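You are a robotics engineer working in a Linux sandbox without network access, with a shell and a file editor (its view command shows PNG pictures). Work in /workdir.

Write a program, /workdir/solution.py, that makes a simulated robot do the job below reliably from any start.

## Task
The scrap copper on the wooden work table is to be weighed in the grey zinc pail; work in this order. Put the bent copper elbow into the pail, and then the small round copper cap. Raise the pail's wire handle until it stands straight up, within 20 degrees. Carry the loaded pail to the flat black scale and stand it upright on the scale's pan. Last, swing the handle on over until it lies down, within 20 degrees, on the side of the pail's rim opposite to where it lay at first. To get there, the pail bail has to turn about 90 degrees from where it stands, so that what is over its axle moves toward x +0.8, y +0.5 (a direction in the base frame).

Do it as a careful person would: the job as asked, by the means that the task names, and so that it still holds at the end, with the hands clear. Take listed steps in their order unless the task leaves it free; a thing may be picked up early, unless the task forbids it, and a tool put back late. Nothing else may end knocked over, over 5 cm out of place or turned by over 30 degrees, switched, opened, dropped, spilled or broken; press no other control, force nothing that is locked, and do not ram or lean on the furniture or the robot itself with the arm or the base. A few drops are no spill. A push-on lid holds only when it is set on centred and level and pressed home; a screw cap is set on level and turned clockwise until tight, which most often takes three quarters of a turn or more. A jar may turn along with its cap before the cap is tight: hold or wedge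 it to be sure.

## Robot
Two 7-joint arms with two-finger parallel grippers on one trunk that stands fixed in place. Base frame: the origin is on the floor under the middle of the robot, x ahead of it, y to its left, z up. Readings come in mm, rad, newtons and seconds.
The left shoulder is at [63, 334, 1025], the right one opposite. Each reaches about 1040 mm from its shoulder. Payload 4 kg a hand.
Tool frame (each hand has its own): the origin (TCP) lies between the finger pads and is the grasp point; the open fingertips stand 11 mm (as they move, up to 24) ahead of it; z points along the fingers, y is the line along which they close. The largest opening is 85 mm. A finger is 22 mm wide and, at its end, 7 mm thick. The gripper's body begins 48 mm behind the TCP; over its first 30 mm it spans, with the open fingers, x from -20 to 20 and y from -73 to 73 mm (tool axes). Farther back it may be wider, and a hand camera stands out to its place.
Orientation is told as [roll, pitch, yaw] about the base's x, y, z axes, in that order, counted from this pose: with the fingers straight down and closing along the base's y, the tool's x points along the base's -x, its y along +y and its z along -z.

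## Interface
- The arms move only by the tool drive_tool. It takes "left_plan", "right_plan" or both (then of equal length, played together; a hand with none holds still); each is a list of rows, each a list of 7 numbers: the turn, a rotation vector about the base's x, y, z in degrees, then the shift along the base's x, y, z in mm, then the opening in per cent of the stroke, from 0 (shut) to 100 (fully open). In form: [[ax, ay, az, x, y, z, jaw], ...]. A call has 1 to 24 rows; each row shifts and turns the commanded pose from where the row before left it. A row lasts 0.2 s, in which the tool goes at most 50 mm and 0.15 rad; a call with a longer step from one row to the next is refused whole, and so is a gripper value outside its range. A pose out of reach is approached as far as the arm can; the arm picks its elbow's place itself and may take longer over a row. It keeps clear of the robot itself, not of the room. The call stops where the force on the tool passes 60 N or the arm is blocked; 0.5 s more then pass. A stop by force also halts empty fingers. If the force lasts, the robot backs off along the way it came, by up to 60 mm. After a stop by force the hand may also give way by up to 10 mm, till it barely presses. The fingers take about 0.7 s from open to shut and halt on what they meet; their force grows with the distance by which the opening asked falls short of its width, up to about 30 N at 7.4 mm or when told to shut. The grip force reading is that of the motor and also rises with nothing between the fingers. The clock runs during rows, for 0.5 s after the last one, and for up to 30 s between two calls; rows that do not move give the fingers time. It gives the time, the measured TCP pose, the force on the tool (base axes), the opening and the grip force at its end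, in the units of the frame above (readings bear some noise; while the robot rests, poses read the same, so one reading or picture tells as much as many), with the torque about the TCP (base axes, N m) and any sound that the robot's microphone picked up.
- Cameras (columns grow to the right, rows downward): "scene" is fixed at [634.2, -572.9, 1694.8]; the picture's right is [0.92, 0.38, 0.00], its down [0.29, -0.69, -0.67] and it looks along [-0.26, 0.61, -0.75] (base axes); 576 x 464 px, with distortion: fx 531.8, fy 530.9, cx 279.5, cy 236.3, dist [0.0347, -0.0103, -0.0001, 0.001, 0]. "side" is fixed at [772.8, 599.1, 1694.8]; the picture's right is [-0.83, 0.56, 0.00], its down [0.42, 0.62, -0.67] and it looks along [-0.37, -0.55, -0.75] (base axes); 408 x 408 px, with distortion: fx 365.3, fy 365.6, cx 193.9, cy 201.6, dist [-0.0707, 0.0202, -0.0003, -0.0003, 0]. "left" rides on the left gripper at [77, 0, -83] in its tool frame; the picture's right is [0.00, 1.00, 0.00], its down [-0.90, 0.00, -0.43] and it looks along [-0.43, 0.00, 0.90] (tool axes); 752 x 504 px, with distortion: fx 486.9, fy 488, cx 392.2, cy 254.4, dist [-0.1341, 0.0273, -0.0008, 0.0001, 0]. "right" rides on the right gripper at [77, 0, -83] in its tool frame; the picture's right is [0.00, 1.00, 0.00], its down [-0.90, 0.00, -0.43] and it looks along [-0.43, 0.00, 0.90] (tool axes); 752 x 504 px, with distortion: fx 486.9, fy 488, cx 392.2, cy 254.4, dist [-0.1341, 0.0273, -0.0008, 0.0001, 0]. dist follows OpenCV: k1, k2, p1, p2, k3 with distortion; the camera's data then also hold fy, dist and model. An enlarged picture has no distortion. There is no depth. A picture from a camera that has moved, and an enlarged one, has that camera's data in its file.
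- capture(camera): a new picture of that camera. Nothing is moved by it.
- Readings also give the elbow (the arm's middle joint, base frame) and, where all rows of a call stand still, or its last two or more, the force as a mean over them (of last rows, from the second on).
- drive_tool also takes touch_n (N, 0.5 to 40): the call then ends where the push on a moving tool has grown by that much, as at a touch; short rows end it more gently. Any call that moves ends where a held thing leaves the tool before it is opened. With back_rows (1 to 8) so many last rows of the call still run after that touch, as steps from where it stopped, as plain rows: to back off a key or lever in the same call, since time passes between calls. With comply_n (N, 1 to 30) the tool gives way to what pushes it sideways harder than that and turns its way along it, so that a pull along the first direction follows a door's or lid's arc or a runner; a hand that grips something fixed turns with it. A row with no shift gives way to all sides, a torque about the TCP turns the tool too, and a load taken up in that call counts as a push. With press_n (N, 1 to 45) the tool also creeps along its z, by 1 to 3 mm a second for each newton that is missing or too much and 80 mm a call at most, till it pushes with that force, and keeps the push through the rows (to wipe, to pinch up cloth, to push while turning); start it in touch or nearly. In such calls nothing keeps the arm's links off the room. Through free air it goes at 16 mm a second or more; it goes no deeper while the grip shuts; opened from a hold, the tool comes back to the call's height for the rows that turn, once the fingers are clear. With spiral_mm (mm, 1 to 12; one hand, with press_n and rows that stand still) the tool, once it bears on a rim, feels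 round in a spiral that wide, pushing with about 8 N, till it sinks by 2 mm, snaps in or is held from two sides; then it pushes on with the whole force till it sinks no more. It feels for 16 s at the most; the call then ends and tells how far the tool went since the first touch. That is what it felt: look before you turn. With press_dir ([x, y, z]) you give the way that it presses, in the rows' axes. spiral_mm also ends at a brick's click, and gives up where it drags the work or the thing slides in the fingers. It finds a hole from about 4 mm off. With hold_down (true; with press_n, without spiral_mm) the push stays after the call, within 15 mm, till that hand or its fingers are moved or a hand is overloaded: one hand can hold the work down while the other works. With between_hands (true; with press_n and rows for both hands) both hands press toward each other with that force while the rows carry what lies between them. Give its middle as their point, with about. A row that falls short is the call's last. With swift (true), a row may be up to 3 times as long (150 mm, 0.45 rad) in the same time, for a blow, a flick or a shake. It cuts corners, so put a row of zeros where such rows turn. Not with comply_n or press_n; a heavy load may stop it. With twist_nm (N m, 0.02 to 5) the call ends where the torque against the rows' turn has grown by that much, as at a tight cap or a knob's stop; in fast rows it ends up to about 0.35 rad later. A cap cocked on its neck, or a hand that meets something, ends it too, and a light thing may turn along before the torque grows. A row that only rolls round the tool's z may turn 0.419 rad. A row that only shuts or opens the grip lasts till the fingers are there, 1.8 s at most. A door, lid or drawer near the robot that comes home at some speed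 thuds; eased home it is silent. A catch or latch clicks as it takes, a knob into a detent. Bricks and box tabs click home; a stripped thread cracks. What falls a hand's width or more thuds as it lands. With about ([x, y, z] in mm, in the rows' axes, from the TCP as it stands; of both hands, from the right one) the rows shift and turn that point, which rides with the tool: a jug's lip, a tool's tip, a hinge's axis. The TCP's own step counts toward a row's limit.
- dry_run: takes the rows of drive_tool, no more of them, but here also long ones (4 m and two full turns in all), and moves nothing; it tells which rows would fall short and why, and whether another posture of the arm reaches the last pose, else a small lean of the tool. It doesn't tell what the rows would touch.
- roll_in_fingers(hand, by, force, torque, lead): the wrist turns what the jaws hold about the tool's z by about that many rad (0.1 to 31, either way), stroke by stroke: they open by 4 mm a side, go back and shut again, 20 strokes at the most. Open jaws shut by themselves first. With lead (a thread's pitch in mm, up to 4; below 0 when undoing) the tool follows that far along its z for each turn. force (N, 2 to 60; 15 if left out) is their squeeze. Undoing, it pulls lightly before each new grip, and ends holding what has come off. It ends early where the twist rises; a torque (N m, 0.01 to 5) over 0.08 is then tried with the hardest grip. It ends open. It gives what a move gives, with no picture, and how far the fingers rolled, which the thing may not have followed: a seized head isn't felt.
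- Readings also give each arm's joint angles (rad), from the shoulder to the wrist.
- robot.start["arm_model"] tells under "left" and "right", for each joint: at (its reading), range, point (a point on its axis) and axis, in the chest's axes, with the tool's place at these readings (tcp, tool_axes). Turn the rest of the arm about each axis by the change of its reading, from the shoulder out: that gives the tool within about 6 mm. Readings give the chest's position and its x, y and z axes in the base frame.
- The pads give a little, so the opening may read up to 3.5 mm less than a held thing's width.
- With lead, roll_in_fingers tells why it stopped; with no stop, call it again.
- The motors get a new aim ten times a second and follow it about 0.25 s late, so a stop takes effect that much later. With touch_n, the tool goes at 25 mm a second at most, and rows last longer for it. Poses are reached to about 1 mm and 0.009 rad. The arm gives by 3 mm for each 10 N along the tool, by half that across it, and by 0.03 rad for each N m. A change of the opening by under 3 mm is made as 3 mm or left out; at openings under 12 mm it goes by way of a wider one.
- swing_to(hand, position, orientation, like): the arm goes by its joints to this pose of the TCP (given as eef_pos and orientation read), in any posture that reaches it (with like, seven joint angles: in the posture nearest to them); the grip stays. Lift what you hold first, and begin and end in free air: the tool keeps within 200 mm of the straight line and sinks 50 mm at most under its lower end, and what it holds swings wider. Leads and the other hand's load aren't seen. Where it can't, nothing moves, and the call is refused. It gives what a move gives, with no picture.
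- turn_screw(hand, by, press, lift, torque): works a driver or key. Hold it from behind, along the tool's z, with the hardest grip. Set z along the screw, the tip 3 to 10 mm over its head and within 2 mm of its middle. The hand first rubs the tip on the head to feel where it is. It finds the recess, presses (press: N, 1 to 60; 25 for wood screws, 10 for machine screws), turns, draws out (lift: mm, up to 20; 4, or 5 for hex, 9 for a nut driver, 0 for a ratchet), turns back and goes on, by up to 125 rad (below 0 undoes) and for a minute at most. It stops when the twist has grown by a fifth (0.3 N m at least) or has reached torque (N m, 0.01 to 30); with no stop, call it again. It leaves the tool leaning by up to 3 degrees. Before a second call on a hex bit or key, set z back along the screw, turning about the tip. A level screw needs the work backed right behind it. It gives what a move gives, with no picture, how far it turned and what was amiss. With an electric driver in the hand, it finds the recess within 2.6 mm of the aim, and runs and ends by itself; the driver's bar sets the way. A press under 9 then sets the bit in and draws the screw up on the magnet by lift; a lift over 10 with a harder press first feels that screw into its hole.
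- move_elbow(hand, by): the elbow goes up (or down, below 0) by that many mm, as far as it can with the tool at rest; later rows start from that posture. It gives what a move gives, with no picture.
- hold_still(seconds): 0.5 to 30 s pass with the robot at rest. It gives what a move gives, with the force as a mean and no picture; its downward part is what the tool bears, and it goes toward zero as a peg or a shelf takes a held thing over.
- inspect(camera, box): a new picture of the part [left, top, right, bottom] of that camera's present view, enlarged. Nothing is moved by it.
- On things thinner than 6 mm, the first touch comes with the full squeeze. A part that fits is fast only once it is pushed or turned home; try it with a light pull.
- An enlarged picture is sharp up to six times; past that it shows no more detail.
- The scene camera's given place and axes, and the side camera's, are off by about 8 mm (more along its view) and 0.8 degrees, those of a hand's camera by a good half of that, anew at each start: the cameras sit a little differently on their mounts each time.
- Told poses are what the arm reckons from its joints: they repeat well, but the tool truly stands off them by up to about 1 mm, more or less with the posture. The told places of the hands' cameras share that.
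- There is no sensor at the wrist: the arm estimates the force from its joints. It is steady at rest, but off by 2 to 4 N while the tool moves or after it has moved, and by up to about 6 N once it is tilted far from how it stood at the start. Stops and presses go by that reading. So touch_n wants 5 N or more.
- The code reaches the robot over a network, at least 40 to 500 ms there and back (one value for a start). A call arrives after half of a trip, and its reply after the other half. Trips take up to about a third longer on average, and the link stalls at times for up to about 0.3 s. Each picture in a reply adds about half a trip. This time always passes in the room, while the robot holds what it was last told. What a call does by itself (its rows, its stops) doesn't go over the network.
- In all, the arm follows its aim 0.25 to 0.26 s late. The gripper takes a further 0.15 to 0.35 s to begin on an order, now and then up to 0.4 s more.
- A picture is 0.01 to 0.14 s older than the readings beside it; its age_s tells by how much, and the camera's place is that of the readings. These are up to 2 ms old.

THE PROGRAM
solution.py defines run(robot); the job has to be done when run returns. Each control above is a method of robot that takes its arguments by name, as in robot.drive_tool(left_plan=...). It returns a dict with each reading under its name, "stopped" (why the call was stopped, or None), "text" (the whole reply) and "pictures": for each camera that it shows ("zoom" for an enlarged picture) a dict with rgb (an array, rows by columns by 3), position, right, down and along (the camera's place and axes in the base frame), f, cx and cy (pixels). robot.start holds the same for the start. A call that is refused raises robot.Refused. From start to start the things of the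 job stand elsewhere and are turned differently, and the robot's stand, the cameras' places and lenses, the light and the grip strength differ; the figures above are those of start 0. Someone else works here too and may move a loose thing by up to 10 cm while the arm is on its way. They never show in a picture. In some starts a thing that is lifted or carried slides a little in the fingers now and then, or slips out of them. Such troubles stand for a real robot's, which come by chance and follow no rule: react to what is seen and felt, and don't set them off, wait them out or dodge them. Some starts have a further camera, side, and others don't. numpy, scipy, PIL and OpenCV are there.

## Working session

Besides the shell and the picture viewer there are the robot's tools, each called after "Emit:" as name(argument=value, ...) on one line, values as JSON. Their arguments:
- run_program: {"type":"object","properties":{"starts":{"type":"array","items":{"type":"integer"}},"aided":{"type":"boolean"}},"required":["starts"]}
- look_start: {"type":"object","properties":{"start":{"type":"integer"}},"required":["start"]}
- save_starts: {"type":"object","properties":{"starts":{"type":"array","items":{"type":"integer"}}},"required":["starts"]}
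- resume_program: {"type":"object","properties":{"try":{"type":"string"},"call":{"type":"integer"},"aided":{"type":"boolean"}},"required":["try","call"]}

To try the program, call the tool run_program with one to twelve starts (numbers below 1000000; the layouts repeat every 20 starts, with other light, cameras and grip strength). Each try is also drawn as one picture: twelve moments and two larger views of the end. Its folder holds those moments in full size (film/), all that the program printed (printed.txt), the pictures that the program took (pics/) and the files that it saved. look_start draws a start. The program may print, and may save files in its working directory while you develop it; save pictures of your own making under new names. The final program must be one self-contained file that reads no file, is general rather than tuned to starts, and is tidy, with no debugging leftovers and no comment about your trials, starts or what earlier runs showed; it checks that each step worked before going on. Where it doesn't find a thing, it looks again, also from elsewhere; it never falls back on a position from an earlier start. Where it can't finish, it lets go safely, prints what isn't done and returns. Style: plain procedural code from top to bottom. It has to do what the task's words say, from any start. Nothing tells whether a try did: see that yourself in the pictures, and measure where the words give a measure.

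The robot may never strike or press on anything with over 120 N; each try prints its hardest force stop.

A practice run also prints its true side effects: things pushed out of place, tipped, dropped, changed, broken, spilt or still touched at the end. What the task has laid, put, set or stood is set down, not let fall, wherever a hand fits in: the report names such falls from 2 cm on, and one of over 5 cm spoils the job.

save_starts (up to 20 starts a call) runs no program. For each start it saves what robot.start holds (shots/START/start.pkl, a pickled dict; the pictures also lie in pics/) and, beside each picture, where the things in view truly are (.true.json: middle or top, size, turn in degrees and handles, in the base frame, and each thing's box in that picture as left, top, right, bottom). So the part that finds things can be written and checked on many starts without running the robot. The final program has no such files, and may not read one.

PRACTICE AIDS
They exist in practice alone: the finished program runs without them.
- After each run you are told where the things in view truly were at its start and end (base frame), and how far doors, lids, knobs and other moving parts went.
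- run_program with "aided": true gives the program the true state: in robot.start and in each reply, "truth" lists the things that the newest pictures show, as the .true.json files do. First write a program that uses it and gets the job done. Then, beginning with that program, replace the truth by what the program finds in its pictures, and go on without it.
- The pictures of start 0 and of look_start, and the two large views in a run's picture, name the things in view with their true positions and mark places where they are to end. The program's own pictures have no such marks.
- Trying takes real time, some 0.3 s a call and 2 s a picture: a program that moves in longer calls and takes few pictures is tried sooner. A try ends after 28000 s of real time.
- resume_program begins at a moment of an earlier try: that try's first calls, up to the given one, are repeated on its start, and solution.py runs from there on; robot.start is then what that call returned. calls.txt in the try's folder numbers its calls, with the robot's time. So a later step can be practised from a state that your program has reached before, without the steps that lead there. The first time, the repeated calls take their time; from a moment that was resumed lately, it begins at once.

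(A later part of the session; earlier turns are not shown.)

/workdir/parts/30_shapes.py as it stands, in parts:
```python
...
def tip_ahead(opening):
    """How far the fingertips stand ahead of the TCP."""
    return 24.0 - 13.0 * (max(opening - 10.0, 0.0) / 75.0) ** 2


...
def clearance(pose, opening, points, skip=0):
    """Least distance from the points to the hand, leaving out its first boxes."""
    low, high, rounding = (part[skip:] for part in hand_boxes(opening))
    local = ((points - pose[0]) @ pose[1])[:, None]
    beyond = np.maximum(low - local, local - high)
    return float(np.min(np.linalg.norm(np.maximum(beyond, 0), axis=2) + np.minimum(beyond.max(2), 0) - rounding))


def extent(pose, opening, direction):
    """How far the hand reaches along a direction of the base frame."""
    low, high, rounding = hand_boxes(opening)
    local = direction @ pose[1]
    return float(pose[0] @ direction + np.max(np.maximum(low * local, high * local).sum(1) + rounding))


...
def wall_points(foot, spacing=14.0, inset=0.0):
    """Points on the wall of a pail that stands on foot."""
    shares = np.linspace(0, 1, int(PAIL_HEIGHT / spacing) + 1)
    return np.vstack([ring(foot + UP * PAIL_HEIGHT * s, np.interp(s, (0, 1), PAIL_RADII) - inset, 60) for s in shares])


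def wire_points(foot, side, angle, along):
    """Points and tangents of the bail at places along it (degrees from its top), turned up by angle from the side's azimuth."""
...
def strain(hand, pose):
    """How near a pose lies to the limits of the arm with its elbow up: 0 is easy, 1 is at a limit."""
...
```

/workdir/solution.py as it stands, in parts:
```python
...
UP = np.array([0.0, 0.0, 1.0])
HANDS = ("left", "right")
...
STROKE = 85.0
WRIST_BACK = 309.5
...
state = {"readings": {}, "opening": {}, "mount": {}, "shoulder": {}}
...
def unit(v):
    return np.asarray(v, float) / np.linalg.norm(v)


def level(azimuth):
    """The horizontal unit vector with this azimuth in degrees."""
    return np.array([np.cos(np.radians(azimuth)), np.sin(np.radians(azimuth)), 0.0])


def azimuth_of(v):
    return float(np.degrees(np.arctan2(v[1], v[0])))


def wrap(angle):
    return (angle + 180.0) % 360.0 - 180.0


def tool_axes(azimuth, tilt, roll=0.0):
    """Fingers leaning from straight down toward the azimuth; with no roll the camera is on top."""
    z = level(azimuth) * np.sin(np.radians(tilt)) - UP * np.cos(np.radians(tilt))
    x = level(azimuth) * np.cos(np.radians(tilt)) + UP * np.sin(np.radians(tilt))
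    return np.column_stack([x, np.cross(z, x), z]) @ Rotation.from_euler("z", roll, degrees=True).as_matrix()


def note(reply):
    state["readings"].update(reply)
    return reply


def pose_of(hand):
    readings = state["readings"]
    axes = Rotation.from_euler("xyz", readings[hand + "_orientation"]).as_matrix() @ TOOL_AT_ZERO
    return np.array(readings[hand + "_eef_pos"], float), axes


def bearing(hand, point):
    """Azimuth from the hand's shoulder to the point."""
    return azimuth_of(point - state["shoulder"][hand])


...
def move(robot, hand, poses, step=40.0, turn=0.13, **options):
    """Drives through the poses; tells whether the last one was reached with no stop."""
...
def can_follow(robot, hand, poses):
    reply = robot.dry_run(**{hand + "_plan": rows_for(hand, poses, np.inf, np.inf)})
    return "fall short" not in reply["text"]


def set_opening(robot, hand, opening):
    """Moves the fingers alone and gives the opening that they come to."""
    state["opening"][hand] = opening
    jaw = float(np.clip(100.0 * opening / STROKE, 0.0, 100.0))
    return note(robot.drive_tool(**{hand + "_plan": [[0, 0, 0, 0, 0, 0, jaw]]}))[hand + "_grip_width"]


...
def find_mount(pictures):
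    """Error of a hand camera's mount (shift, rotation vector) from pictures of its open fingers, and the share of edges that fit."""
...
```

```bash
cd /workdir && cat parts/20_camera.py parts/30_shapes.py parts/60_bail.py lib.py mont.py
```

```text
def view_of(picture, mount, tool):
    """A hand camera's picture with the camera's place worked out from the tool's pose and the mount's error."""
    return dict(picture, tool=tool, eye=tool[0] + tool[1] @ (CAMERA_AT + mount[:3]),
                axes=tool[1] @ Rotation.from_rotvec(mount[3:]).as_matrix() @ CAMERA_AXES)


def look(robot, hand):
    picture = robot.capture(camera=hand)["pictures"][hand]
    return dict(view_of(picture, state["mount"][hand], pose_of(hand)), opening=state["readings"][hand + "_grip_width"])


def project(view, points):
    """Pixels of base-frame points; those far outside the lens's field go far off the picture."""
    local = (points - view["eye"]) @ view["axes"]
    depth = np.maximum(local[..., 2], 1.0)
    x, y = local[..., 0] / depth, local[..., 1] / depth
    k1, k2, p1, p2, k3 = view["dist"]
    r2 = np.minimum(x * x + y * y, 1.5)
    gain = 1 + r2 * (k1 + r2 * (k2 + r2 * k3))
    xc, yc = np.clip(x, -1.3, 1.3), np.clip(y, -1.3, 1.3)
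    u = x * gain + 2 * p1 * xc * yc + p2 * (r2 + 2 * xc * xc)
    v = y * gain + p1 * (r2 + 2 * yc * yc) + 2 * p2 * xc * yc
    return np.stack([view["f"] * u + view["cx"], view["fy"] * v + view["cy"]], -1)


def sample(image, pixels):
    return map_coordinates(image, [pixels[..., 1], pixels[..., 0]], order=1, mode="nearest")


def grey_of(view):
    return cv2.GaussianBlur(view["rgb"].astype(np.float32).mean(2), (0, 0), 0.9)


def across(view, points, tangents, outward):
    """Pixels of points on edges, and the edges' normals in the picture on the side of outward."""
    pixels = project(view, points)
    along = project(view, points + 0.1 * tangents) - pixels
    normals = np.stack([-along[:, 1], along[:, 0]], 1) / (np.linalg.norm(along, axis=1)[:, None] + 1e-12)
    side = np.sum(normals * (project(view, points + 0.1 * outward) - pixels), 1)
    return pixels, normals * np.where(side < 0, -1.0, 1.0)[:, None]


def peaks(response, offsets):
    """Place and height of the highest point of each row, between the samples."""
    rows = np.arange(len(response))
    best = np.clip(response.argmax(1), 1, len(offsets) - 2)
    before, top, after = response[rows, best - 1], response[rows, best], response[rows, best + 1]
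    between = np.clip(0.5 * (before - after) / np.minimum(before - 2 * top + after, -1e-9), -1, 1)
    return offsets[best] + between * (offsets[1] - offsets[0]), top


def pad_edges():
    """Edges of the open finger pads in the tool frame: point, tangent, brighter side, whether that side is sure."""
    edges = []
    for s in (-1, 1):
        edges += [([11, s * 44.03, z], [0, 0, 1], [0, s, 0], 1) for z in np.linspace(-23, 3, 10)]
        edges += [([11, s * 49.09, z], [0, 0, 1], [0, -s, 0], 1) for z in np.linspace(-23, -4, 10)]
        edges += [([11, s * y, -26.65], [0, 1, 0], [0, 0, 1], 1) for y in np.linspace(45.2, 48.2, 4)]
        edges += [([9.3, s * y, 9.76], [0, 1, 0], [0, 0, -1], 0) for y in np.linspace(43.6, 48.4, 6)]
        edges += [([x, s * 42.6, 11], [1, 0, 0], [0, 0, 1], 0) for x in np.linspace(-4, 4, 6)]
        edges += [([-11.07, s * 42.6, z], [0, 0, 1], [-1, 0, 0], 0) for z in np.linspace(-20, 3, 10)]
    return [np.array(column, float) for column in zip(*edges)]


def find_mount(pictures):
    """Error of a hand camera's mount (shift, rotation vector) from pictures of its open fingers, and the share of edges that fit."""
    tool = (np.zeros(3), np.eye(3))
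    points, tangents, brighter, sure = pad_edges()
    greys = [grey_of(picture) for picture in pictures]
    told = view_of(pictures[0], np.zeros(6), tool)
    span, depth = np.arange(-11.0, 11.1), np.arange(-18.0, 18.1, 1.5)
    shifts = np.stack(np.meshgrid(span, span, depth), -1).reshape(-1, 3) @ CAMERA_AXES.T
    sides = [project(told, (points + s * brighter)[::2] - shifts[:, None]) for s in (0.9, -0.9)]
    score = 0
    for grey in greys:
        contrast = sample(np.log(grey + 10), sides[0]) - sample(np.log(grey + 10), sides[1])
        score = score + np.clip(np.where(sure[::2], contrast, np.abs(contrast)), -0.3, 0.3).mean(1)
    mount = np.r_[shifts[score.argmax()], 0, 0, 0]
    for reach in (5, 3, 2):
        pixels, normals = across(view_of(pictures[0], mount, tool), points, tangents, brighter)
        offsets = np.arange(-reach, reach + 0.01, 0.25)
        line = pixels[:, None] + offsets[:, None] * normals[:, None]
        steps = [sample(g, line + 0.7 * normals[:, None]) - sample(g, line - 0.7 * normals[:, None]) for g in greys]
        found, strength = peaks(np.mean([np.where(sure[:, None], s, np.abs(s)) for s in steps], 0), offsets)
        weight = np.clip(strength / 8, 0, 1) ** 2 * (pixels[:, 1] < len(greys[0]) - 4)

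        def misses(guess):
            return np.sum((project(view_of(pictures[0], guess, tool), points) - pixels) * normals, 1) - found

        mount = least_squares(lambda m: np.r_[weight * misses(m) / 0.4, m[:3] / 4, m[3:] / 0.006], mount,
                              loss="cauchy", x_scale=[1, 1, 1, 0.01, 0.01, 0.01]).x
    return mount, float(np.mean((np.abs(misses(mount)) < 0.7) & (strength > 2)))


PAIL_HEIGHT = 140.0
PAIL_RADII = (67.0, 88.0)
RIM_RADIUS, RIM_HEIGHT = 92.5, 138.0
AXLE_HEIGHT = 126.0
BAIL_RADIUS, WIRE_RADIUS = 97.0, 2.2
BAIL_CORNERS = np.arange(-90.0, 90.1, 22.5)


def tip_ahead(opening):
    """How far the fingertips stand ahead of the TCP."""
    return 24.0 - 13.0 * (max(opening - 10.0, 0.0) / 75.0) ** 2


def hand_boxes(opening):
    """The hand as rounded boxes in the tool frame: lower corners, upper corners, rounding. The first two are the fingers."""
    half, tip, link = opening / 2, tip_ahead(opening), 61.0 + 0.15 * opening
    sides = [(11, half, half + 7, tip - 38, tip),
             (8, half + 7, half + 13, tip - 38, tip - 6),
             (15, half, half + 30, tip - 58, tip - 40),
             (15, half, (half + 30 + link) / 2, tip - 72, tip - 56),
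             (15, 0, link, tip - 104, tip - 72)]
    boxes = [[-x, min(s * a, s * b), z0, x, max(s * a, s * b), z1, 0] for x, a, b, z0, z1 in sides for s in (-1, 1)]
    boxes += [[-20, -40, -100, 20, 40, -48, 0], [-54, -17, -122, -30, 17, -84, 0],
              [64, -14, -110, 87, 14, -85, 0], [37, -14, -124, 97, 14, -100, 0], [37, -46, -165, 80, 46, -135, 0],
              [0, 0, -150, 0, 0, -122, 39], [0, 0, -330, 0, 0, -180, 48]]
    boxes = np.array(boxes, float)
    return boxes[:, :3], boxes[:, 3:6], boxes[:, 6]


def clearance(pose, opening, points, skip=0):
    """Least distance from the points to the hand, leaving out its first boxes."""
    low, high, rounding = (part[skip:] for part in hand_boxes(opening))
    local = ((points - pose[0]) @ pose[1])[:, None]
    beyond = np.maximum(low - local, local - high)
    return float(np.min(np.linalg.norm(np.maximum(beyond, 0), axis=2) + np.minimum(beyond.max(2), 0) - rounding))


def extent(pose, opening, direction):
    """How far the hand reaches along a direction of the base frame."""
    low, high, rounding = hand_boxes(opening)
    local = direction @ pose[1]
    return float(pose[0] @ direction + np.max(np.maximum(low * local, high * local).sum(1) + rounding))


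def ring(centre, radius, count):
    angles = np.linspace(0, 2 * np.pi, count, endpoint=False)
    return centre + radius * np.stack([np.cos(angles), np.sin(angles), 0 * angles], 1)


def wall_points(foot, spacing=14.0, inset=0.0):
    """Points on the wall of a pail that stands on foot."""
    shares = np.linspace(0, 1, int(PAIL_HEIGHT / spacing) + 1)
    return np.vstack([ring(foot + UP * PAIL_HEIGHT * s, np.interp(s, (0, 1), PAIL_RADII) - inset, 60) for s in shares])


def wire_points(foot, side, angle, along):
    """Points and tangents of the bail at places along it (degrees from its top), turned up by angle from the side's azimuth."""
    out = level(side) * np.cos(np.radians(angle)) + UP * np.sin(np.radians(angle))
    axle = level(side + 90.0)

    def at(places):
        a, b = (np.interp(places, BAIL_CORNERS, f(np.radians(BAIL_CORNERS))) for f in (np.cos, np.sin))
        return BAIL_RADIUS * (np.multiply.outer(a, out) + np.multiply.outer(b, axle))

    tangents = at(along + 2.0) - at(along - 2.0)
    return foot + UP * AXLE_HEIGHT + at(along), tangents / np.linalg.norm(tangents, axis=-1, keepdims=True)


def strain(hand, pose):
    """How near a pose lies to the limits of the arm with its elbow up: 0 is easy, 1 is at a limit."""
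    upper, fore = 421.0, 314.0
    to_wrist = pose[0] - WRIST_BACK * pose[1][:, 2] - state["shoulder"][hand]
    distance = np.linalg.norm(to_wrist)
    line = to_wrist / distance
    lift = unit(UP - line * line[2])
    near = np.clip((upper ** 2 + distance ** 2 - fore ** 2) / (2 * distance), -upper, upper)
    forearm = unit(to_wrist - near * line - np.sqrt(upper ** 2 - near ** 2) * lift)
    bend = np.degrees(np.arccos(np.clip(forearm @ pose[1][:, 2], -1, 1)))
    roll = np.degrees(np.arccos(np.clip(pose[1][:, 0] @ unit(np.cross(pose[1][:, 2], np.cross(UP, line))), -1, 1)))
    return max(0.0, (distance - 620) / 105, (350 - distance) / 90, (bend - 85) / 27, (roll - 100) / 55)


FORK_WIDE, FORK_NARROW = 36.0, 15.0


def fork_pose(foot, side, angle, fork, opening, bite, below=0.0):
    """The pose in which the lower pad bears the wire, with its tip reaching past it by bite; also how squarely it bears."""
    along, z, flip = fork
    point, tangent = wire_points(foot, side, angle, along)
    rising = UP * np.cos(np.radians(angle)) - level(side) * np.sin(np.radians(angle))
    normal = unit(np.cross(z, tangent))
    normal *= np.sign(normal @ rising)
    deeper = unit(z - tangent * (z @ tangent))
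    x = np.cross(flip * normal, z)
    corner = 11.0 * np.clip(x @ deeper / 0.3, -1, 1) * x
    tip = point - (WIRE_RADIUS + below) * normal + (bite - 11.0 * abs(x @ deeper) + corner @ deeper) * deeper - corner
    place = tip + opening / 2 * normal - tip_ahead(opening) * z
    return (place, np.column_stack([x, flip * normal, z])), float(normal @ rising), deeper


def fork_path(foot, side, fork):
    """Poses of the fork: coming under the lying wire, from there past the rim with the wide opening, and on to upright with the narrow one."""
    under, _, deeper = fork_pose(foot, side, 0.0, fork, FORK_WIDE, 7.0, below=7.0)
    past_rim = np.degrees(np.arcsin(min(27.0 / (BAIL_RADIUS * np.cos(np.radians(fork[0]))), 1.0)))
    handover = past_rim + 20.0
    entry = [(under[0] - 22.0 * deeper - 60.0 * fork[1], under[1]), (under[0] - 22.0 * deeper, under[1]), under]
    low = [fork_pose(foot, side, angle, fork, FORK_WIDE, np.interp(angle, (past_rim, handover), (7.0, 14.0)))[0]
           for angle in np.r_[np.linspace(0, past_rim, 4), np.linspace(past_rim, handover, 3)[1:]]]
    play = FORK_NARROW / 2 - WIRE_RADIUS
    high = [fork_pose(foot, side, angle, fork, FORK_NARROW, 16.0, below=np.interp(angle, (80, 90), (0, 0.5 * play)))[0]
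            for angle in np.linspace(handover + 10.0, 90.0, 5)]
    return entry, low, high, np.r_[np.linspace(0, past_rim, 4), np.linspace(past_rim, handover, 3)[1:], np.linspace(handover + 10.0, 90.0, 5)]


def plan_forks(foot, side):
    """Ways to take the bail between the fingers and swing it between upright and the side, the best first."""
    wall = wall_points(foot)[-300:]
    plans = []
    for along in (0.0, -22.5, 22.5, -45.0, 45.0, -56.25, 56.25):
        for azimuth in range(-60, 76, 15):
            skew = abs(wrap(azimuth - (side + along + 180.0)))
            for tilt in (35, 45, 55, 65) if skew < 65 else ():
                for flip in (-1, 1):
                    fork = (along, tool_axes(azimuth, tilt)[:, 2], flip)
                    bearing_share = min(fork_pose(foot, side, angle, fork, FORK_WIDE, 7.0)[1] for angle in (0.0, 90.0))
                    if bearing_share < 0.5:
                        continue
                    entry, low, high, angles = fork_path(foot, side, fork)
                    stages = [(pose, FORK_WIDE, 0.0) for pose in entry]
                    stages += zip(low + high, [FORK_WIDE] * len(low) + [FORK_NARROW] * len(high), angles)
                    strains = {hand: max(strain(hand, pose) for pose, _, _ in stages[::2] + stages[-1:]) for hand in HANDS}
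                    if min(strains.values()) > 1:
                        continue
                    room = min(min(clearance(pose, opening, wall, skip=2),
                                   clearance(pose, opening, wire_points(foot, side, angle, np.arange(-88.0, 89, 4))[0], skip=4))
                               for pose, opening, angle in stages[2::2] + stages[-1:])
                    ahead = max(extent(pose, opening, level(0)) for pose, opening, _ in stages) - foot[0]
                    lowest = -max(extent(pose, opening, -UP) for pose, opening, _ in stages) - foot[2]
                    if room < 3 or ahead > 110 or lowest < 60:
                        continue
                    for hand in HANDS:
                        cost = (strains[hand] + (along / 56) ** 2 + (skew / 60) ** 2 + 4 * max(0.7 - bearing_share, 0)
                                + max(8 - room, 0) / 8 + max(ahead - 60, 0) / 80 + (abs(azimuth) / 90) ** 2 + 0.3 * (hand == "left"))
                        if strains[hand] <= 1:
                            plans.append((cost, hand, fork, dict(az=azimuth, tilt=tilt, room=round(room, 1), ahead=round(ahead), low=round(lowest), bs=round(bearing_share, 2), st=round(strains[hand], 2))))
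    return sorted(plans, key=lambda plan: plan[0])
import glob,pickle,json,sys
import numpy as np
for _f in sorted(glob.glob('/workdir/parts/*.py')): exec(compile(open(_f).read(),_f,'exec'))
from mont import mont
np.set_printoptions(suppress=True,precision=2,linewidth=200)
import sys, cv2, numpy as np
def mont(files, out, cols=3, scale=1.0, labels=None):
    ims=[cv2.imread(f) if isinstance(f,str) else f for f in files]
    ims=[cv2.resize(i,None,fx=scale,fy=scale,interpolation=cv2.INTER_AREA if scale<1 else cv2.INTER_CUBIC) for i in ims]
    h=max(i.shape[0] for i in ims); w=max(i.shape[1] for i in ims)
    rows=(len(ims)+cols-1)//cols
    M=np.zeros((rows*h,cols*w,3),np.uint8)
    for k,i in enumerate(ims):
        i=i.copy()
        lab=labels[k] if labels else (files[k][-28:] if isinstance(files[k],str) else str(k))
        cv2.putText(i,lab,(4,14),cv2.FONT_HERSHEY_SIMPLEX,0.45,(0,255,255),1)
        M[(k//cols)*h:(k//cols)*h+i.shape[0],(k%cols)*w:(k%cols)*w+i.shape[1]]=i
    cv2.imwrite(out,M)
if __name__=='__main__':
    mont(sys.argv[4:],sys.argv[1],int(sys.argv[2]),float(sys.argv[3]))
```

```bash
cd /workdir && cat ex5.py && cat summ.py && python summ.py 0 1 2 3 | cut -c1-260 && ls runs
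```

```text
def truth(r,name):
    for t in r['truth']:
        if t['name']==name: return t
def run(robot):
    import pickle
    note(robot.start); LOG=[]
    for h,s in(('left',1),('right',-1)):
        state['opening'][h]=85; state['shoulder'][h]=np.array([63,334.*s,1025])
        state['mount'][h],q=find_mount([robot.start['pictures'][h]]); print(h,np.round(state['mount'][h],3),q)
    T=robot.start['truth']
    def shot(h,name):
        LOG.append(dict(look(robot,h),name=name,hand=h)); print(name,np.round(pose_of(h)[0]),state['readings'][h+'_joint angles'],state['readings'][h+'_elbow'])
    for h,y,t in(('left',250,20),('right',-180,28)):
        p,_=pose_of(h)
        print(move(robot,h,[(p,tool_axes(bearing(h,p),0)),(np.array([510,y,1256.]),tool_axes(0,t))]))
        shot(h,'survey')
    c=np.array(truth(robot.start,'zinc pail')['centre'])+[0,0,70]
    az=bearing('right',c); R=tool_axes(az,25)
    print(move(robot,'right',[(c+UP*270-R@CAMERA_AT,R)])); shot('right','pail')
    R=tool_axes(az,45); print(move(robot,'right',[(c+UP*50-level(az)*100,R)])); shot('right','pail_obl')
    for n in('copper elbow','pipe cap'):
        c=np.array(truth(robot.start,n)['centre']); R=tool_axes(bearing('left',c),20)
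        P=[(c-R[:,2]*220,R),(c-R[:,2]*70,R)]
        print(can_follow(robot,'left',P),move(robot,'left',P)); shot('left',n); move(robot,'left',P[:1])
    pickle.dump((T,LOG),open('log.pkl','wb'))
import pickle, json, glob, numpy as np, sys
for i in map(int, sys.argv[1:]):
    s=pickle.load(open(f'shots/{i}/start.pkl','rb'))
    T={}
    vis={}
    for f in sorted(glob.glob(f'shots/{i}/pics/*.true.json')):
        for t in json.load(open(f))['things']:
            T[t['name']]=t
            vis.setdefault(t['name'],[]).append(f.split('_')[-1].split('.')[0])
    print('==',i, 'L',s['left_eef_pos'],s['left_orientation'],'R',s['right_eef_pos'],s['right_orientation'],'chest',s['chest position'], list(s['pictures']), s['pictures']['scene']['position'])
    for n in sorted(T):
        t=T[n]
        if 'tare' in n: continue
        print('   ',n,{k:v for k,v in t.items() if k not in('name','box','moves','shut_open','tilt')},vis[n])
== 0 L [361.7, 101.7, 1194.6] [0.0, 0.0, -0.002] R [341.3, -159.0, 1226.0] [0.0, 0.0, 0.0] chest [-0.0, 0.0, 1024.9] ['scene', 'right', 'left', 'side'] [ 634.2 -572.9 1694.8]
    copper elbow {'centre': [466.0, 270.0, 869.0], 'size': [34.0, 34.0, 19.0], 'yaw': 144.0, 'foot_top_z': [859.0, 879.0]} ['left', 'right', 'scene', 'side']
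    kitchen scale {'centre': [620.0, 20.0, 869.0], 'size': [170.0, 220.0, 18.0], 'yaw': -90.0, 'foot_top_z': [860.0, 878.0]} ['left', 'right', 'scene', 'side']
    kitchen scale pan {'top': [638.0, 20.0, 878.0], 'size': [146.0, 140.0], 'yaw': -90.0} ['left', 'right', 'scene', 'side']
    pail bail {'centre': [528.0, -243.0, 986.0], 'handles': [[497.0, -262.0, 986.0]], 'axis': [-0.54, 0.84, 0.0], 'pivot': [579.0, -210.0, 986.0], 'now': -0.0} ['left', 'right', 'scene', 'side']
    pipe cap {'centre': [548.0, 402.0, 867.0], 'size': [22.0, 22.0, 15.0], 'yaw': 22.0, 'foot_top_z': [860.0, 875.0]} ['left', 'right', 'scene', 'side']
    thread tape {'centre': [510.0, 330.0, 867.0], 'size': [41.0, 41.0, 14.0], 'yaw': 6.0, 'foot_top_z': [860.0, 874.0]} ['left', 'right', 'scene', 'side']
    zinc pail {'centre': [579.0, -210.0, 930.0], 'size': [180.0, 175.0, 140.0], 'yaw': 122.0, 'foot_top_z': [860.0, 1000.0]} ['left', 'right', 'scene', 'side']
== 1 L [372.6, 51.8, 1194.4] [0.0, 0.0, 0.0] R [318.0, -200.0, 1194.3] [0.0, 0.0, 0.003] chest [-0.1, 0.0, 1024.7] ['scene', 'right', 'left', 'side'] [ 740.4  669.  2012. ]
    copper elbow {'centre': [551.0, 271.0, 869.0], 'size': [34.0, 34.0, 19.0], 'yaw': -124.0, 'foot_top_z': [859.0, 879.0]} ['left', 'right', 'scene', 'side']
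    kitchen scale {'centre': [620.0, 20.0, 869.0], 'size': [170.0, 220.0, 18.0], 'yaw': -90.0, 'foot_top_z': [860.0, 878.0]} ['left', 'right', 'scene', 'side']
    kitchen scale pan {'top': [638.0, 20.0, 878.0], 'size': [146.0, 140.0], 'yaw': -90.0} ['left', 'right', 'scene', 'side']
    pail bail {'centre': [551.0, -205.0, 986.0], 'handles': [[543.0, -169.0, 986.0]], 'axis': [0.97, 0.22, 0.0], 'pivot': [565.0, -264.0, 986.0], 'now': -0.0} ['left', 'right', 'scene', 'side']
    pipe cap {'centre': [564.0, 152.0, 867.0], 'size': [22.0, 22.0, 15.0], 'yaw': -44.0, 'foot_top_z': [860.0, 875.0]} ['left', 'right', 'scene', 'side']
    zinc pail {'centre': [565.0, -264.0, 930.0], 'size': [180.0, 175.0, 140.0], 'yaw': 13.0, 'foot_top_z': [860.0, 1000.0]} ['left', 'right', 'scene', 'side']
== 2 L [355.7, 122.7, 1194.2] [0.0, 0.0, -0.002] R [318.3, -199.9, 1215.3] [-0.002, 0.0, 0.0] chest [-0.1, 0.0, 1024.8] ['scene', 'right', 'left', 'side'] [ 641.5  529.5 1655.2]
    copper elbow {'centre': [465.0, 161.0, 869.0], 'size': [34.0, 34.0, 19.0], 'yaw': 161.0, 'foot_top_z': [859.0, 879.0]} ['left', 'right', 'scene', 'side']
    kitchen scale {'centre': [620.0, 20.0, 869.0], 'size': [170.0, 220.0, 18.0], 'yaw': -90.0, 'foot_top_z': [860.0, 878.0]} ['left', 'right', 'scene', 'side']
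    kitchen scale pan {'top': [638.0, 20.0, 878.0], 'size': [146.0, 140.0], 'yaw': -90.0} ['left', 'right', 'scene', 'side']
    pail bail {'centre': [572.0, -143.0, 986.0], 'handles': [[567.0, -107.0, 986.0]], 'axis': [0.99, 0.12, 0.0], 'pivot': [579.0, -203.0, 986.0], 'now': -0.0} ['left', 'right', 'scene', 'side']
    pipe cap {'centre': [452.0, 230.0, 867.0], 'size': [22.0, 22.0, 15.0], 'yaw': 65.0, 'foot_top_z': [860.0, 875.0]} ['left', 'right', 'scene', 'side']
    spin button {'centre': [631.0, 380.0, 948.0], 'handles': [[627.0, 380.0, 948.0]], 'axis': [1.0, 0.0, 0.0], 'now': -0.0} ['left', 'right', 'scene', 'side']
    thread tape {'centre': [510.0, 330.0, 867.0], 'size': [41.0, 41.0, 14.0], 'yaw': 6.0, 'foot_top_z': [860.0, 874.0]} ['left', 'right', 'scene', 'side']
    zinc pail {'centre': [579.0, -203.0, 930.0], 'size': [180.0, 175.0, 140.0], 'yaw': 7.0, 'foot_top_z': [860.0, 1000.0]} ['left', 'right', 'scene', 'side']
== 3 L [354.7, 123.5, 1230.9] [-0.002, -0.002, -0.001] R [324.8, -189.9, 1193.9] [0.0, 0.0, 0.0] chest [-0.1, -0.1, 1024.7] ['scene', 'right', 'left', 'side'] [ 367.5  513.4 1724.2]
    copper elbow {'centre': [477.0, 265.0, 869.0], 'size': [34.0, 34.0, 19.0], 'yaw': -159.0, 'foot_top_z': [859.0, 879.0]} ['left', 'right', 'scene', 'side']
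    kitchen scale {'centre': [620.0, 70.0, 869.0], 'size': [170.0, 220.0, 18.0], 'yaw': -90.0, 'foot_top_z': [860.0, 878.0]} ['left', 'right', 'scene', 'side']
    kitchen scale pan {'top': [638.0, 70.0, 878.0], 'size': [146.0, 140.0], 'yaw': -90.0} ['left', 'right', 'scene', 'side']
    pail bail {'centre': [758.0, -130.0, 986.0], 'handles': [[794.0, -124.0, 986.0]], 'axis': [0.17, -0.99, 0.0], 'pivot': [698.0, -140.0, 986.0], 'now': -0.0} ['left', 'right', 'scene', 'side']
    pipe cap {'centre': [458.0, 131.0, 867.0], 'size': [22.0, 22.0, 15.0], 'yaw': 58.0, 'foot_top_z': [860.0, 875.0]} ['left', 'right', 'scene', 'side']
    zinc pail {'centre': [698.0, -140.0, 930.0], 'size': [180.0, 175.0, 140.0], 'yaw': -80.0, 'foot_top_z': [860.0, 1000.0]} ['left', 'right', 'scene', 'side']
002_start0
003_start0
004_start0
005_start0
006_start0
008_start3
008_start5
008_start8
```

View /workdir/start0/pics/000_scene.png

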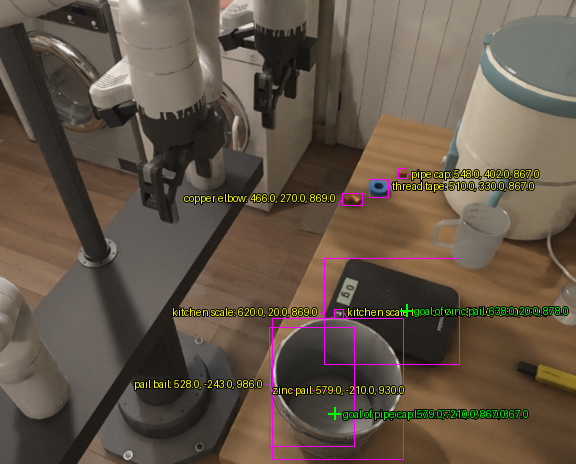

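```bash
cd /workdir && cat > parts/40_travel.py <<'EOF'


def upright_frame(hand, place, z):
    """Tool axes with this z and no roll of the wrist: the camera lies on the outer side, in the plane of the arm."""
    x = unit(np.cross(z, level(bearing(hand, place - WRIST_BACK * z) + 90.0)))
    return np.column_stack([x, np.cross(z, x), z])


def roll_of(hand, pose):
    x = pose[1][:, 0] @ upright_frame(hand, pose[0], pose[1][:, 2])
    return azimuth_of(x)


def blend(hand, start, end):
    """Poses from one to the other along which the wrist rolls the way that stays inside its range."""
    rolls = roll_of(hand, start), roll_of(hand, end)
    count = int(abs(rolls[1] - rolls[0]) // 60) + 1
    poses = []
    for share in np.arange(1, count) / count:
        place = start[0] + share * (end[0] - start[0])
        z = unit(start[1][:, 2] + share * (end[1][:, 2] - start[1][:, 2]))
        spin = Rotation.from_euler("z", np.interp(share, (0, 1), rolls), degrees=True).as_matrix()
        poses.append((place, upright_frame(hand, place, z) @ spin))
    return poses + [end]


def raised(pose, height):
    """The pose moved straight up as far as it takes for the whole open hand to be above the height."""
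    return pose[0] + UP * max(height + extent(pose, STROKE, -UP), 0.0), pose[1]


def way_over(hand, end, height):
    """Poses that lead up, across above the height, and down to the end."""
    start = raised(pose_of(hand), height)
    return [start] + [raised(pose, height) for pose in blend(hand, start, end)] + [end]
EOF
cat > parts/60_bail.py <<'EOF'


FORK_WIDE, FORK_NARROW = 36.0, 15.0


def fork_pose(foot, side, angle, fork, opening, bite, below=0.0):
    """The pose in which the lower pad bears the wire, with its tip reaching past it by bite; also how squarely it bears."""
    along, z, flip = fork
    point, tangent = wire_points(foot, side, angle, along)
    rising = UP * np.cos(np.radians(angle)) - level(side) * np.sin(np.radians(angle))
    normal = unit(np.cross(z, tangent))
    normal *= np.sign(normal @ rising)
    deeper = unit(z - tangent * (z @ tangent))
    x = np.cross(flip * normal, z)
    corner = 11.0 * np.clip(x @ deeper / 0.3, -1, 1) * x
    tip = point - (WIRE_RADIUS + below) * normal + (bite - 11.0 * abs(x @ deeper) + corner @ deeper) * deeper - corner
    place = tip + opening / 2 * normal - tip_ahead(opening) * z
    return (place, np.column_stack([x, flip * normal, z])), float(normal @ rising), deeper


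def fork_path(foot, side, fork):
    """Poses of the fork: coming under the lying wire, from there past the rim with the wide opening, and on to upright with the narrow one."""
    under, _, deeper = fork_pose(foot, side, 0.0, fork, FORK_WIDE, 7.0, below=7.0)
    past_rim = np.degrees(np.arcsin(min(27.0 / (BAIL_RADIUS * np.cos(np.radians(fork[0]))), 1.0)))
    handover = past_rim + 20.0
    angles = np.r_[np.linspace(0, past_rim, 4), past_rim + 10.0, handover, np.linspace(handover + 10.0, 90.0, 5)]
    entry = [(under[0] - 22.0 * deeper - 60.0 * fork[1], under[1]), (under[0] - 22.0 * deeper, under[1]), under]
    low = [fork_pose(foot, side, angle, fork, FORK_WIDE, np.interp(angle, (past_rim, handover), (7.0, 14.0)))[0]
           for angle in angles[:6]]
    play = FORK_NARROW / 2 - WIRE_RADIUS
    high = [fork_pose(foot, side, angle, fork, FORK_NARROW, 16.0, below=np.interp(angle, (80, 90), (0, 0.5 * play)))[0]
            for angle in angles[6:]]
    return entry, low, high, angles


def plan_forks(foot, side):
    """Ways to take the bail between the fingers and swing it between upright and the side, the best first."""
    wall = wall_points(foot)[-300:]
    plans = []
    for along in (0.0, -22.5, 22.5, -45.0, 45.0, -56.25, 56.25):
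        for azimuth in range(-60, 76, 15):
            skew = abs(wrap(azimuth - (side + along + 180.0)))
            for tilt in (35, 45, 55, 65) if skew < 65 else ():
                for flip in (-1, 1):
                    fork = (along, tool_axes(azimuth, tilt)[:, 2], flip)
                    bearing_share = min(fork_pose(foot, side, angle, fork, FORK_WIDE, 7.0)[1] for angle in (0.0, 90.0))
                    if bearing_share < 0.5:
                        continue
                    entry, low, high, angles = fork_path(foot, side, fork)
                    stages = [(pose, FORK_WIDE, 0.0) for pose in entry]
                    stages += zip(low + high, [FORK_WIDE] * len(low) + [FORK_NARROW] * len(high), angles)
                    strains = {hand: max(strain(hand, pose) for pose, _, _ in stages[::2] + stages[-1:]) for hand in HANDS}
                    if min(strains.values()) > 1:
                        continue
                    room = min(min(clearance(pose, opening, wall, skip=2),
                                   clearance(pose, opening, wire_points(foot, side, angle, np.arange(-88.0, 89, 4))[0], skip=4))
                               for pose, opening, angle in stages[2::2] + stages[-1:])
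                    ahead = max(extent(pose, opening, level(0)) for pose, opening, _ in stages) - foot[0]
                    lowest = -max(extent(pose, opening, -UP) for pose, opening, _ in stages) - foot[2]
                    if room < 3 or ahead > 110 or lowest < 60:
                        continue
                    for hand in HANDS:
                        cost = (strains[hand] + (along / 56) ** 2 + (skew / 60) ** 2 + 4 * max(0.7 - bearing_share, 0)
                                + max(8 - room, 0) / 8 + max(ahead - 60, 0) / 80 + (abs(azimuth) / 90) ** 2 + 0.3 * (hand == "left"))
                        if strains[hand] <= 1:
                            plans.append((cost, hand, fork))
    return sorted(plans, key=lambda plan: plan[0])
EOF
cat > exlib.py <<'EOF'


def truth(r, name):
    for t in r['truth']:
        if t['name'] == name: return t
def seen_truth(robot, hand):
    out = {}
    for cam in (hand, 'scene'):
        for t in robot.capture(camera=cam)['truth']: out.setdefault(t['name'], t)
        if 'pail bail' in out and 'zinc pail' in out: break
    return out
def setup(robot):
    note(robot.start)
    for h, s in (('left', 1), ('right', -1)):
        state['opening'][h] = 85; state['shoulder'][h] = np.array([63, 334. * s, 1025])
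        state['mount'][h], q = find_mount([robot.start['pictures'][h]])
def park(robot, h):
    s = 1 if h == 'left' else -1
    p = np.array([330, 420. * s, 1230])
    return move(robot, h, way_over(h, (p, tool_axes(bearing(h, p), 0)), 1130))
def tell(robot, h, name):
    T = seen_truth(robot, h); b = T.get('pail bail', {}); p = T.get('zinc pail', {})
    print(name, 'now', b.get('now'), 'pail', p.get('centre'), p.get('yaw'), 'F', state['readings'][h + '_ft_force'], 'w', state['readings'][h + '_grip_width'])
def fdesc(fork):
    z = fork[1]; return (fork[0], round(azimuth_of(z)), round(float(np.degrees(np.arccos(-z[2])))), fork[2])
EOF
cat > ex6.py <<'EOF'
def run(robot):
    setup(robot)
    for h in HANDS: park(robot, h)
    b = truth(robot.start, 'pail bail'); foot = np.array(b['pivot']) - UP * 126
    side = azimuth_of(np.array(b['handles'][0]) - b['pivot'])
    plans = plan_forks(foot, side)
    for cost, h, fork in plans[:8]:
        entry, low, high, angles = fork_path(foot, side, fork)
        ok = can_follow(robot, h, way_over(h, entry[0], 1020) + entry[1:] + low[1::2] + high[::2])
        print('side', round(side), foot, h, fdesc(fork), round(cost, 2), ok)
        if ok: break
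    set_opening(robot, h, FORK_WIDE)
    print(move(robot, h, way_over(h, entry[0], 1020) + entry[1:2])); tell(robot, h, 'pre')
    move(robot, h, entry[2:], step=8); tell(robot, h, 'under')
    move(robot, h, low, step=10); tell(robot, h, 'low %d' % angles[5])
    state['opening'][h] = FORK_NARROW
    move(robot, h, high, step=8); tell(robot, h, 'high')
    wide = fork_pose(foot, side, 90, fork, FORK_WIDE, 12.0, below=FORK_WIDE / 2 - WIRE_RADIUS)[0]
    state['opening'][h] = FORK_WIDE
    set_opening(robot, h, FORK_WIDE)
    p, R = pose_of(h)
    move(robot, h, [(p - 50 * R[:, 2], R)], step=15); tell(robot, h, 'out')
    park(robot, h)
    side += 180
    plans = plan_forks(foot, side)
    for cost, h, fork in plans[:8]:
        entry, low, high, angles = fork_path(foot, side, fork)
        wide = fork_pose(foot, side, 90, fork, FORK_WIDE, 12.0, below=FORK_WIDE / 2 - WIRE_RADIUS)[0]
        pre = (wide[0] - 50 * fork[1], wide[1])
        ok = can_follow(robot, h, way_over(h, pre, 1110) + [wide] + high[::-2] + low[::-2] + entry[::-1])
        print('side', round(side), h, fdesc(fork), round(cost, 2), ok)
        if ok: break
    set_opening(robot, h, FORK_WIDE)
    print(move(robot, h, way_over(h, pre, 1110))); 
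    move(robot, h, [wide], step=15); tell(robot, h, 'astride')
    set_opening(robot, h, FORK_NARROW)
    move(robot, h, high[::-1], step=8); tell(robot, h, 'high %d' % (180 - angles[6]))
    state['opening'][h] = FORK_WIDE
    move(robot, h, low[::-1] + entry[2:], step=8); tell(robot, h, 'under')
    move(robot, h, entry[1::-1], step=15); tell(robot, h, 'out')
    park(robot, h)
EOF
cat parts/*.py exlib.py ex6.py > solution.py
python - <<'EOF'
import json,glob,numpy as np
for i in range(20):
    T={}
    for f in sorted(glob.glob(f'/workdir/shots/{i}/pics/*.true.json')):
        for t in json.load(open(f))['things']: T[t['name']]=t
    b=T['pail bail']; d=np.array(b['handles'][0])-b['pivot']
    print(i,b['pivot'][:2],round(np.degrees(np.arctan2(d[1],d[0]))),'scale',T['kitchen scale']['centre'][:2],'elbow',T['copper elbow']['centre'][:2],T['copper elbow']['yaw'],'cap',T['pipe cap']['centre'][:2])
EOF
```

```text
0 [579.0, -210.0] -148 scale [620.0, 20.0] elbow [466.0, 270.0] 144.0 cap [548.0, 402.0]
1 [565.0, -264.0] 103 scale [620.0, 20.0] elbow [551.0, 271.0] -124.0 cap [564.0, 152.0]
2 [579.0, -203.0] 97 scale [620.0, 20.0] elbow [465.0, 161.0] 161.0 cap [452.0, 230.0]
3 [698.0, -140.0] 9 scale [620.0, 70.0] elbow [477.0, 265.0] -159.0 cap [458.0, 131.0]Traceback (most recent call last):
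  File "<stdin>", line 7, in <module>
KeyError: 'kitchen scale'
```

```bash
cd /workdir && cat > layouts.py <<'EOF'
import json,glob,numpy as np
def layout(i):
    T={}
    for j in (i%20,i%20+20):
      for f in sorted(glob.glob(f'/workdir/shots/{j}/pics/*.true.json')):
        for t in json.load(open(f))['things']: T.setdefault(t['name'],t)
    return T
if __name__=='__main__':
  for i in range(20):
    T=layout(i); g=lambda n,k='centre':T.get(n,{}).get(k,[0,0])
    b=T.get('pail bail')
    d=np.array(b['handles'][0])-b['pivot'] if b else [0,0]
    print(i,g('zinc pail')[:2],round(np.degrees(np.arctan2(d[1],d[0]))),'scale',g('kitchen scale')[:2],'elbow',g('copper elbow')[:2],g('copper elbow','yaw'),'cap',g('pipe cap')[:2])
EOF
python layouts.py
```

```text
0 [579.0, -210.0] -148 scale [620.0, 20.0] elbow [466.0, 270.0] 144.0 cap [548.0, 402.0]
1 [565.0, -264.0] 103 scale [620.0, 20.0] elbow [551.0, 271.0] -124.0 cap [564.0, 152.0]
2 [579.0, -203.0] 97 scale [620.0, 20.0] elbow [465.0, 161.0] 161.0 cap [452.0, 230.0]
3 [698.0, -140.0] 9 scale [620.0, 70.0] elbow [477.0, 265.0] -159.0 cap [458.0, 131.0]
4 [685.0, -200.0] -150 scale [620.0, 20.0] elbow [463.0, 395.0] -3.0 cap [461.0, 281.0]
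5 [636.0, -243.0] -5 scale [620.0, -30.0] elbow [473.0, -80.0] -62.0 cap [566.0, 325.0]
6 [631.0, -257.0] 19 scale [620.0, 20.0] elbow [472.0, 399.0] -61.0 cap [598.0, 162.0]
7 [683.0, -237.0] 163 scale [620.0, 20.0] elbow [585.0, 194.0] 49.0 cap [595.0, 375.0]
8 [586.0, -248.0] -92 scale [0, 0] elbow [646.0, 250.0] -163.0 cap [642.0, 166.0]
9 [561.0, -202.0] -12 scale [620.0, 20.0] elbow [572.0, 360.0] 114.0 cap [537.0, 159.0]
10 [688.0, -173.0] 87 scale [620.0, 20.0] elbow [478.0, 53.0] -2.0 cap [600.0, 272.0]
11 [751.0, -158.0] 41 scale [670.0, 70.0] elbow [634.0, 309.0] -47.0 cap [599.0, 198.0]
12 [611.0, -220.0] 69 scale [620.0, 20.0] elbow [513.0, 259.0] 118.0 cap [564.0, 244.0]
13 [600.0, -187.0] 178 scale [620.0, 20.0] elbow [578.0, 233.0] -16.0 cap [554.0, 138.0]
14 [529.0, -255.0] -12 scale [620.0, -30.0] elbow [526.0, 129.0] 68.0 cap [458.0, 230.0]
15 [703.0, -208.0] -152 scale [620.0, 20.0] elbow [528.0, 238.0] -119.0 cap [470.0, 34.0]
16 [621.0, -151.0] -64 scale [620.0, 70.0] elbow [600.0, 471.0] -96.0 cap [464.0, 218.0]
17 [588.0, -249.0] 153 scale [670.0, 20.0] elbow [633.0, 155.0] 41.0 cap [593.0, 411.0]
18 [662.0, -215.0] 164 scale [0, 0] elbow [537.0, 251.0] -45.0 cap [647.0, 348.0]
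19 [570.0, -194.0] 122 scale [620.0, 70.0] elbow [514.0, 201.0] 96.0 cap [594.0, 245.0]
```

Emit:
run_program(starts=[0,1,3], aided=true)

```text
start 0: the program ran to its end; ended at 54 s after 31 calls; force stops 0; side effects: none; picture: runs/009_start0/film.png
truly, at the start (base frame, mm): copper elbow middle [466.0, 270.0, 869.0], turned 144.0 degrees; zinc pail middle [579.0, -210.0, 930.0], turned 122.0 degrees; pipe cap middle [548.0, 402.0, 867.0], turned 22.0 degrees; pail bail middle [528.0, -243.0, 986.0], turned to -0.0 degrees (shut 0.0, open 180.0); kitchen scale pan top [638.0, 20.0, 878.0], turned -90.0 degrees; kitchen scale tare button middle [534.0, -35.0, 879.0], slid to -0.0 (shut 0.0, open 2.0); kitchen scale middle [620.0, 20.0, 869.0], turned -90.0 degrees; thread tape middle [510.0, 330.0, 867.0], turned 6.0 degrees
truly, at the end (base frame, mm): copper elbow middle [466.0, 270.0, 869.0], turned 144.0 degrees; zinc pail middle [579.0, -210.0, 930.0], turned 123.0 degrees; pipe cap middle [548.0, 402.0, 867.0], turned 22.0 degrees; pail bail middle [630.0, -177.0, 986.0], turned to 180.0 degrees (shut 0.0, open 180.0); kitchen scale pan top [638.0, 20.0, 878.0], turned -90.0 degrees; spin button middle [630.0, 380.0, 948.0], slid to -0.0 (shut 0.0, open 3.0); thread tape middle [510.0, 330.0, 867.0], turned 6.0 degrees; spin dryer lid middle [779.0, 420.0, 1207.0], turned to -0.0 degrees (shut 0.0, open 95.0)
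truly, parts that move: pail bail turns from 0 (shut) to 180 (open) degrees: -0 at the start, -0 to 180 on the way, 180 at the end; kitchen scale tare button slides from 0 (shut) to 2 (open) mm: -0 at the start, -0 to -0 on the way, -0 at the end; spin button slides from 0 (shut) to 3 (open) mm: -0 at the start, -0 to -0 on the way, -0 at the end; tester switch slides from 0 (shut) to 12 (open) mm: 0 at the start, 0 to 0 on the way, 0 at the end; spin dryer lid turns from 0 (shut) to 95 (open) degrees: -0 at the start, -0 to -0 on the way, -0 at the end
side -148 [ 579. -210.  860.] right (0.0, 45, 45, -1) 0.32 True
True
pre now -0.0 pail [579.0, -210.0, 930.0] 122.0 F [-0.5, 0.8, 0.4] w 36.4
under now -0.0 pail [579.0, -210.0, 930.0] 122.0 F [-1.1, 0.1, 0.1] w 36.4
low 36 now 35.9 pail [579.0, -210.0, 930.0] 122.0 F [-0.6, 1.1, -1.2] w 36.4
high now 89.6 pail [579.0, -210.0, 930.0] 122.0 F [-1.5, 0.8, -0.3] w 14.8
out now 89.6 pail [579.0, -210.0, 930.0] 122.0 F [0.0, 2.1, -0.3] w 36.4
side 32 left (45.0, -60, 65, 1) 1.95 True
True
astride now 89.6 pail [579.0, -210.0, 930.0] 122.0 F [1.4, 2.0, 3.8] w 35.6
high 126 now 128.2 pail [579.0, -210.0, 930.0] 122.0 F [0.9, 0.8, 2.5] w 14.8
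under now 180.0 pail [579.0, -210.0, 930.0] 123.0 F [1.3, 1.8, 3.9] w 35.6
out now 180.0 pail [579.0, -210.0, 930.0] 123.0 F [1.3, -0.1, 3.8] w 35.6

start 1: the program ran to its end; ended at 55 s after 31 calls; force stops 0; side effects: none; picture: runs/009_start1/film.png
truly, at the start (base frame, mm): copper elbow middle [551.0, 271.0, 869.0], turned -124.0 degrees; zinc pail middle [565.0, -264.0, 930.0], turned 13.0 degrees; pipe cap middle [564.0, 152.0, 867.0], turned -44.0 degrees; pail bail middle [551.0, -205.0, 986.0], turned to -0.0 degrees (shut 0.0, open 180.0); kitchen scale pan top [638.0, 20.0, 878.0], turned -90.0 degrees; kitchen scale tare button middle [534.0, -35.0, 879.0], slid to -0.0 (shut 0.0, open 2.0); kitchen scale middle [620.0, 20.0, 869.0], turned -90.0 degrees
truly, at the end (base frame, mm): copper elbow middle [551.0, 271.0, 869.0], turned -124.0 degrees; zinc pail middle [565.0, -264.0, 930.0], turned 13.0 degrees; pipe cap middle [564.0, 152.0, 867.0], turned -44.0 degrees; pail bail middle [579.0, -324.0, 986.0], turned to 180.0 degrees (shut 0.0, open 180.0); kitchen scale pan top [638.0, 20.0, 878.0], turned -90.0 degrees; spin button middle [630.0, 380.0, 948.0], slid to -0.0 (shut 0.0, open 3.0); thread tape middle [510.0, 330.0, 867.0], turned 6.0 degrees
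truly, parts that move: pail bail turns from 0 (shut) to 180 (open) degrees: -0 at the start, -0 to 180 on the way, 180 at the end; kitchen scale tare button slides from 0 (shut) to 2 (open) mm: -0 at the start, -0 to -0 on the way, -0 at the end; spin button slides from 0 (shut) to 3 (open) mm: -0 at the start, -0 to -0 on the way, -0 at the end; filter flush valve turns from 0 (shut) to 90 (open) degrees: 0 at the start, 0 to 0 on the way, 0 at the end; main water valve turns from 0 (shut) to 90 (open) degrees: 90 at the start, 90 to 90 on the way, 90 at the end
side 103 [ 565. -264.  860.] right (22.5, -45, 45, 1) 0.44 True
True
pre now -0.0 pail [565.0, -264.0, 930.0] 13.0 F [0.4, 0.2, 2.4] w 36.1
under now -0.0 pail [565.0, -264.0, 930.0] 13.0 F [-0.9, 0.2, 2.2] w 36.1
low 37 now 37.0 pail [565.0, -264.0, 930.0] 13.0 F [0.8, 0.7, 0.3] w 36.1
high now 88.8 pail [565.0, -264.0, 930.0] 13.0 F [1.3, 2.1, 1.8] w 14.8
out now 88.8 pail [565.0, -264.0, 930.0] 13.0 F [0.0, 0.7, -0.6] w 36.1
side 283 right (-22.5, 60, 55, -1) 0.72 True
True
astride now 88.8 pail [565.0, -264.0, 930.0] 13.0 F [-2.7, -1.0, 5.6] w 36.1
high 132 now 133.0 pail [565.0, -264.0, 930.0] 13.0 F [-3.8, 0.6, 6.7] w 14.8
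under now 180.0 pail [565.0, -264.0, 930.0] 13.0 F [-3.9, -0.7, 5.2] w 36.1
out now 180.0 pail [565.0, -264.0, 930.0] 13.0 F [-2.3, 1.4, 4.4] w 36.1

start 3: the program ran to its end; ended at 58 s after 31 calls; force stops 0; side effects: none; picture: runs/009_start3/film.png
truly, at the start (base frame, mm): copper elbow middle [477.0, 265.0, 869.0], turned -159.0 degrees; zinc pail middle [698.0, -140.0, 930.0], turned -80.0 degrees; pipe cap middle [458.0, 131.0, 867.0], turned 58.0 degrees; pail bail middle [758.0, -130.0, 986.0], turned to -0.0 degrees (shut 0.0, open 180.0); kitchen scale pan top [638.0, 70.0, 878.0], turned -90.0 degrees; kitchen scale tare button middle [534.0, 15.0, 879.0], slid to -0.0 (shut 0.0, open 2.0); kitchen scale middle [620.0, 70.0, 869.0], turned -90.0 degrees
truly, at the end (base frame, mm): copper elbow middle [477.0, 265.0, 869.0], turned -159.0 degrees; zinc pail middle [697.0, -143.0, 930.0], turned -80.0 degrees; pipe cap middle [458.0, 131.0, 867.0], turned 58.0 degrees; pail bail middle [637.0, -153.0, 986.0], turned to 180.0 degrees (shut 0.0, open 180.0); kitchen scale pan top [638.0, 70.0, 878.0], turned -90.0 degrees; thread tape middle [510.0, 380.0, 867.0], turned 6.0 degrees
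truly, parts that move: pail bail turns from 0 (shut) to 180 (open) degrees: -0 at the start, -0 to 180 on the way, 180 at the end; kitchen scale tare button slides from 0 (shut) to 2 (open) mm: -0 at the start, -0 to -0 on the way, -0 at the end; spin button slides from 0 (shut) to 3 (open) mm: -0 at the start, -0 to -0 on the way, -0 at the end; filter flush valve turns from 0 (shut) to 90 (open) degrees: 0 at the start, 0 to 0 on the way, 0 at the end; tester switch slides from 0 (shut) to 12 (open) mm: 0 at the start, 0 to 0 on the way, 0 at the end; main water valve turns from 0 (shut) to 90 (open) degrees: 90 at the start, 90 to 90 on the way, 90 at the end
side 9 [ 698. -140.  860.] left (56.25, -60, 65, 1) 2.85 True
True
pre now -0.0 pail [698.0, -140.0, 930.0] -80.0 F [-2.4, 0.9, -1.2] w 36.0
under now -0.0 pail [698.0, -140.0, 930.0] -80.0 F [-1.4, 0.4, -1.2] w 36.0
low 50 now 46.2 pail [697.0, -142.0, 930.0] -80.0 F [-2.2, -0.6, 0.1] w 36.0
high now 84.5 pail [697.0, -143.0, 930.0] -80.0 F [-1.8, 1.2, -1.1] w 15.2
out now 84.5 pail [697.0, -143.0, 930.0] -80.0 F [-1.7, 1.2, -0.7] w 36.0
side 189 right (0.0, 0, 45, 1) 0.02 True
True
astride now 84.5 pail [697.0, -143.0, 930.0] -80.0 F [-0.1, 0.9, 2.3] w 36.4
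high 133 now 133.0 pail [697.0, -143.0, 930.0] -80.0 F [0.9, 2.9, 3.2] w 14.4
under now 180.0 pail [697.0, -143.0, 930.0] -80.0 F [0.4, 1.2, 3.7] w 36.4
out now 180.0 pail [697.0, -143.0, 930.0] -80.0 F [0.0, 2.3, 1.8] w 36.4
```

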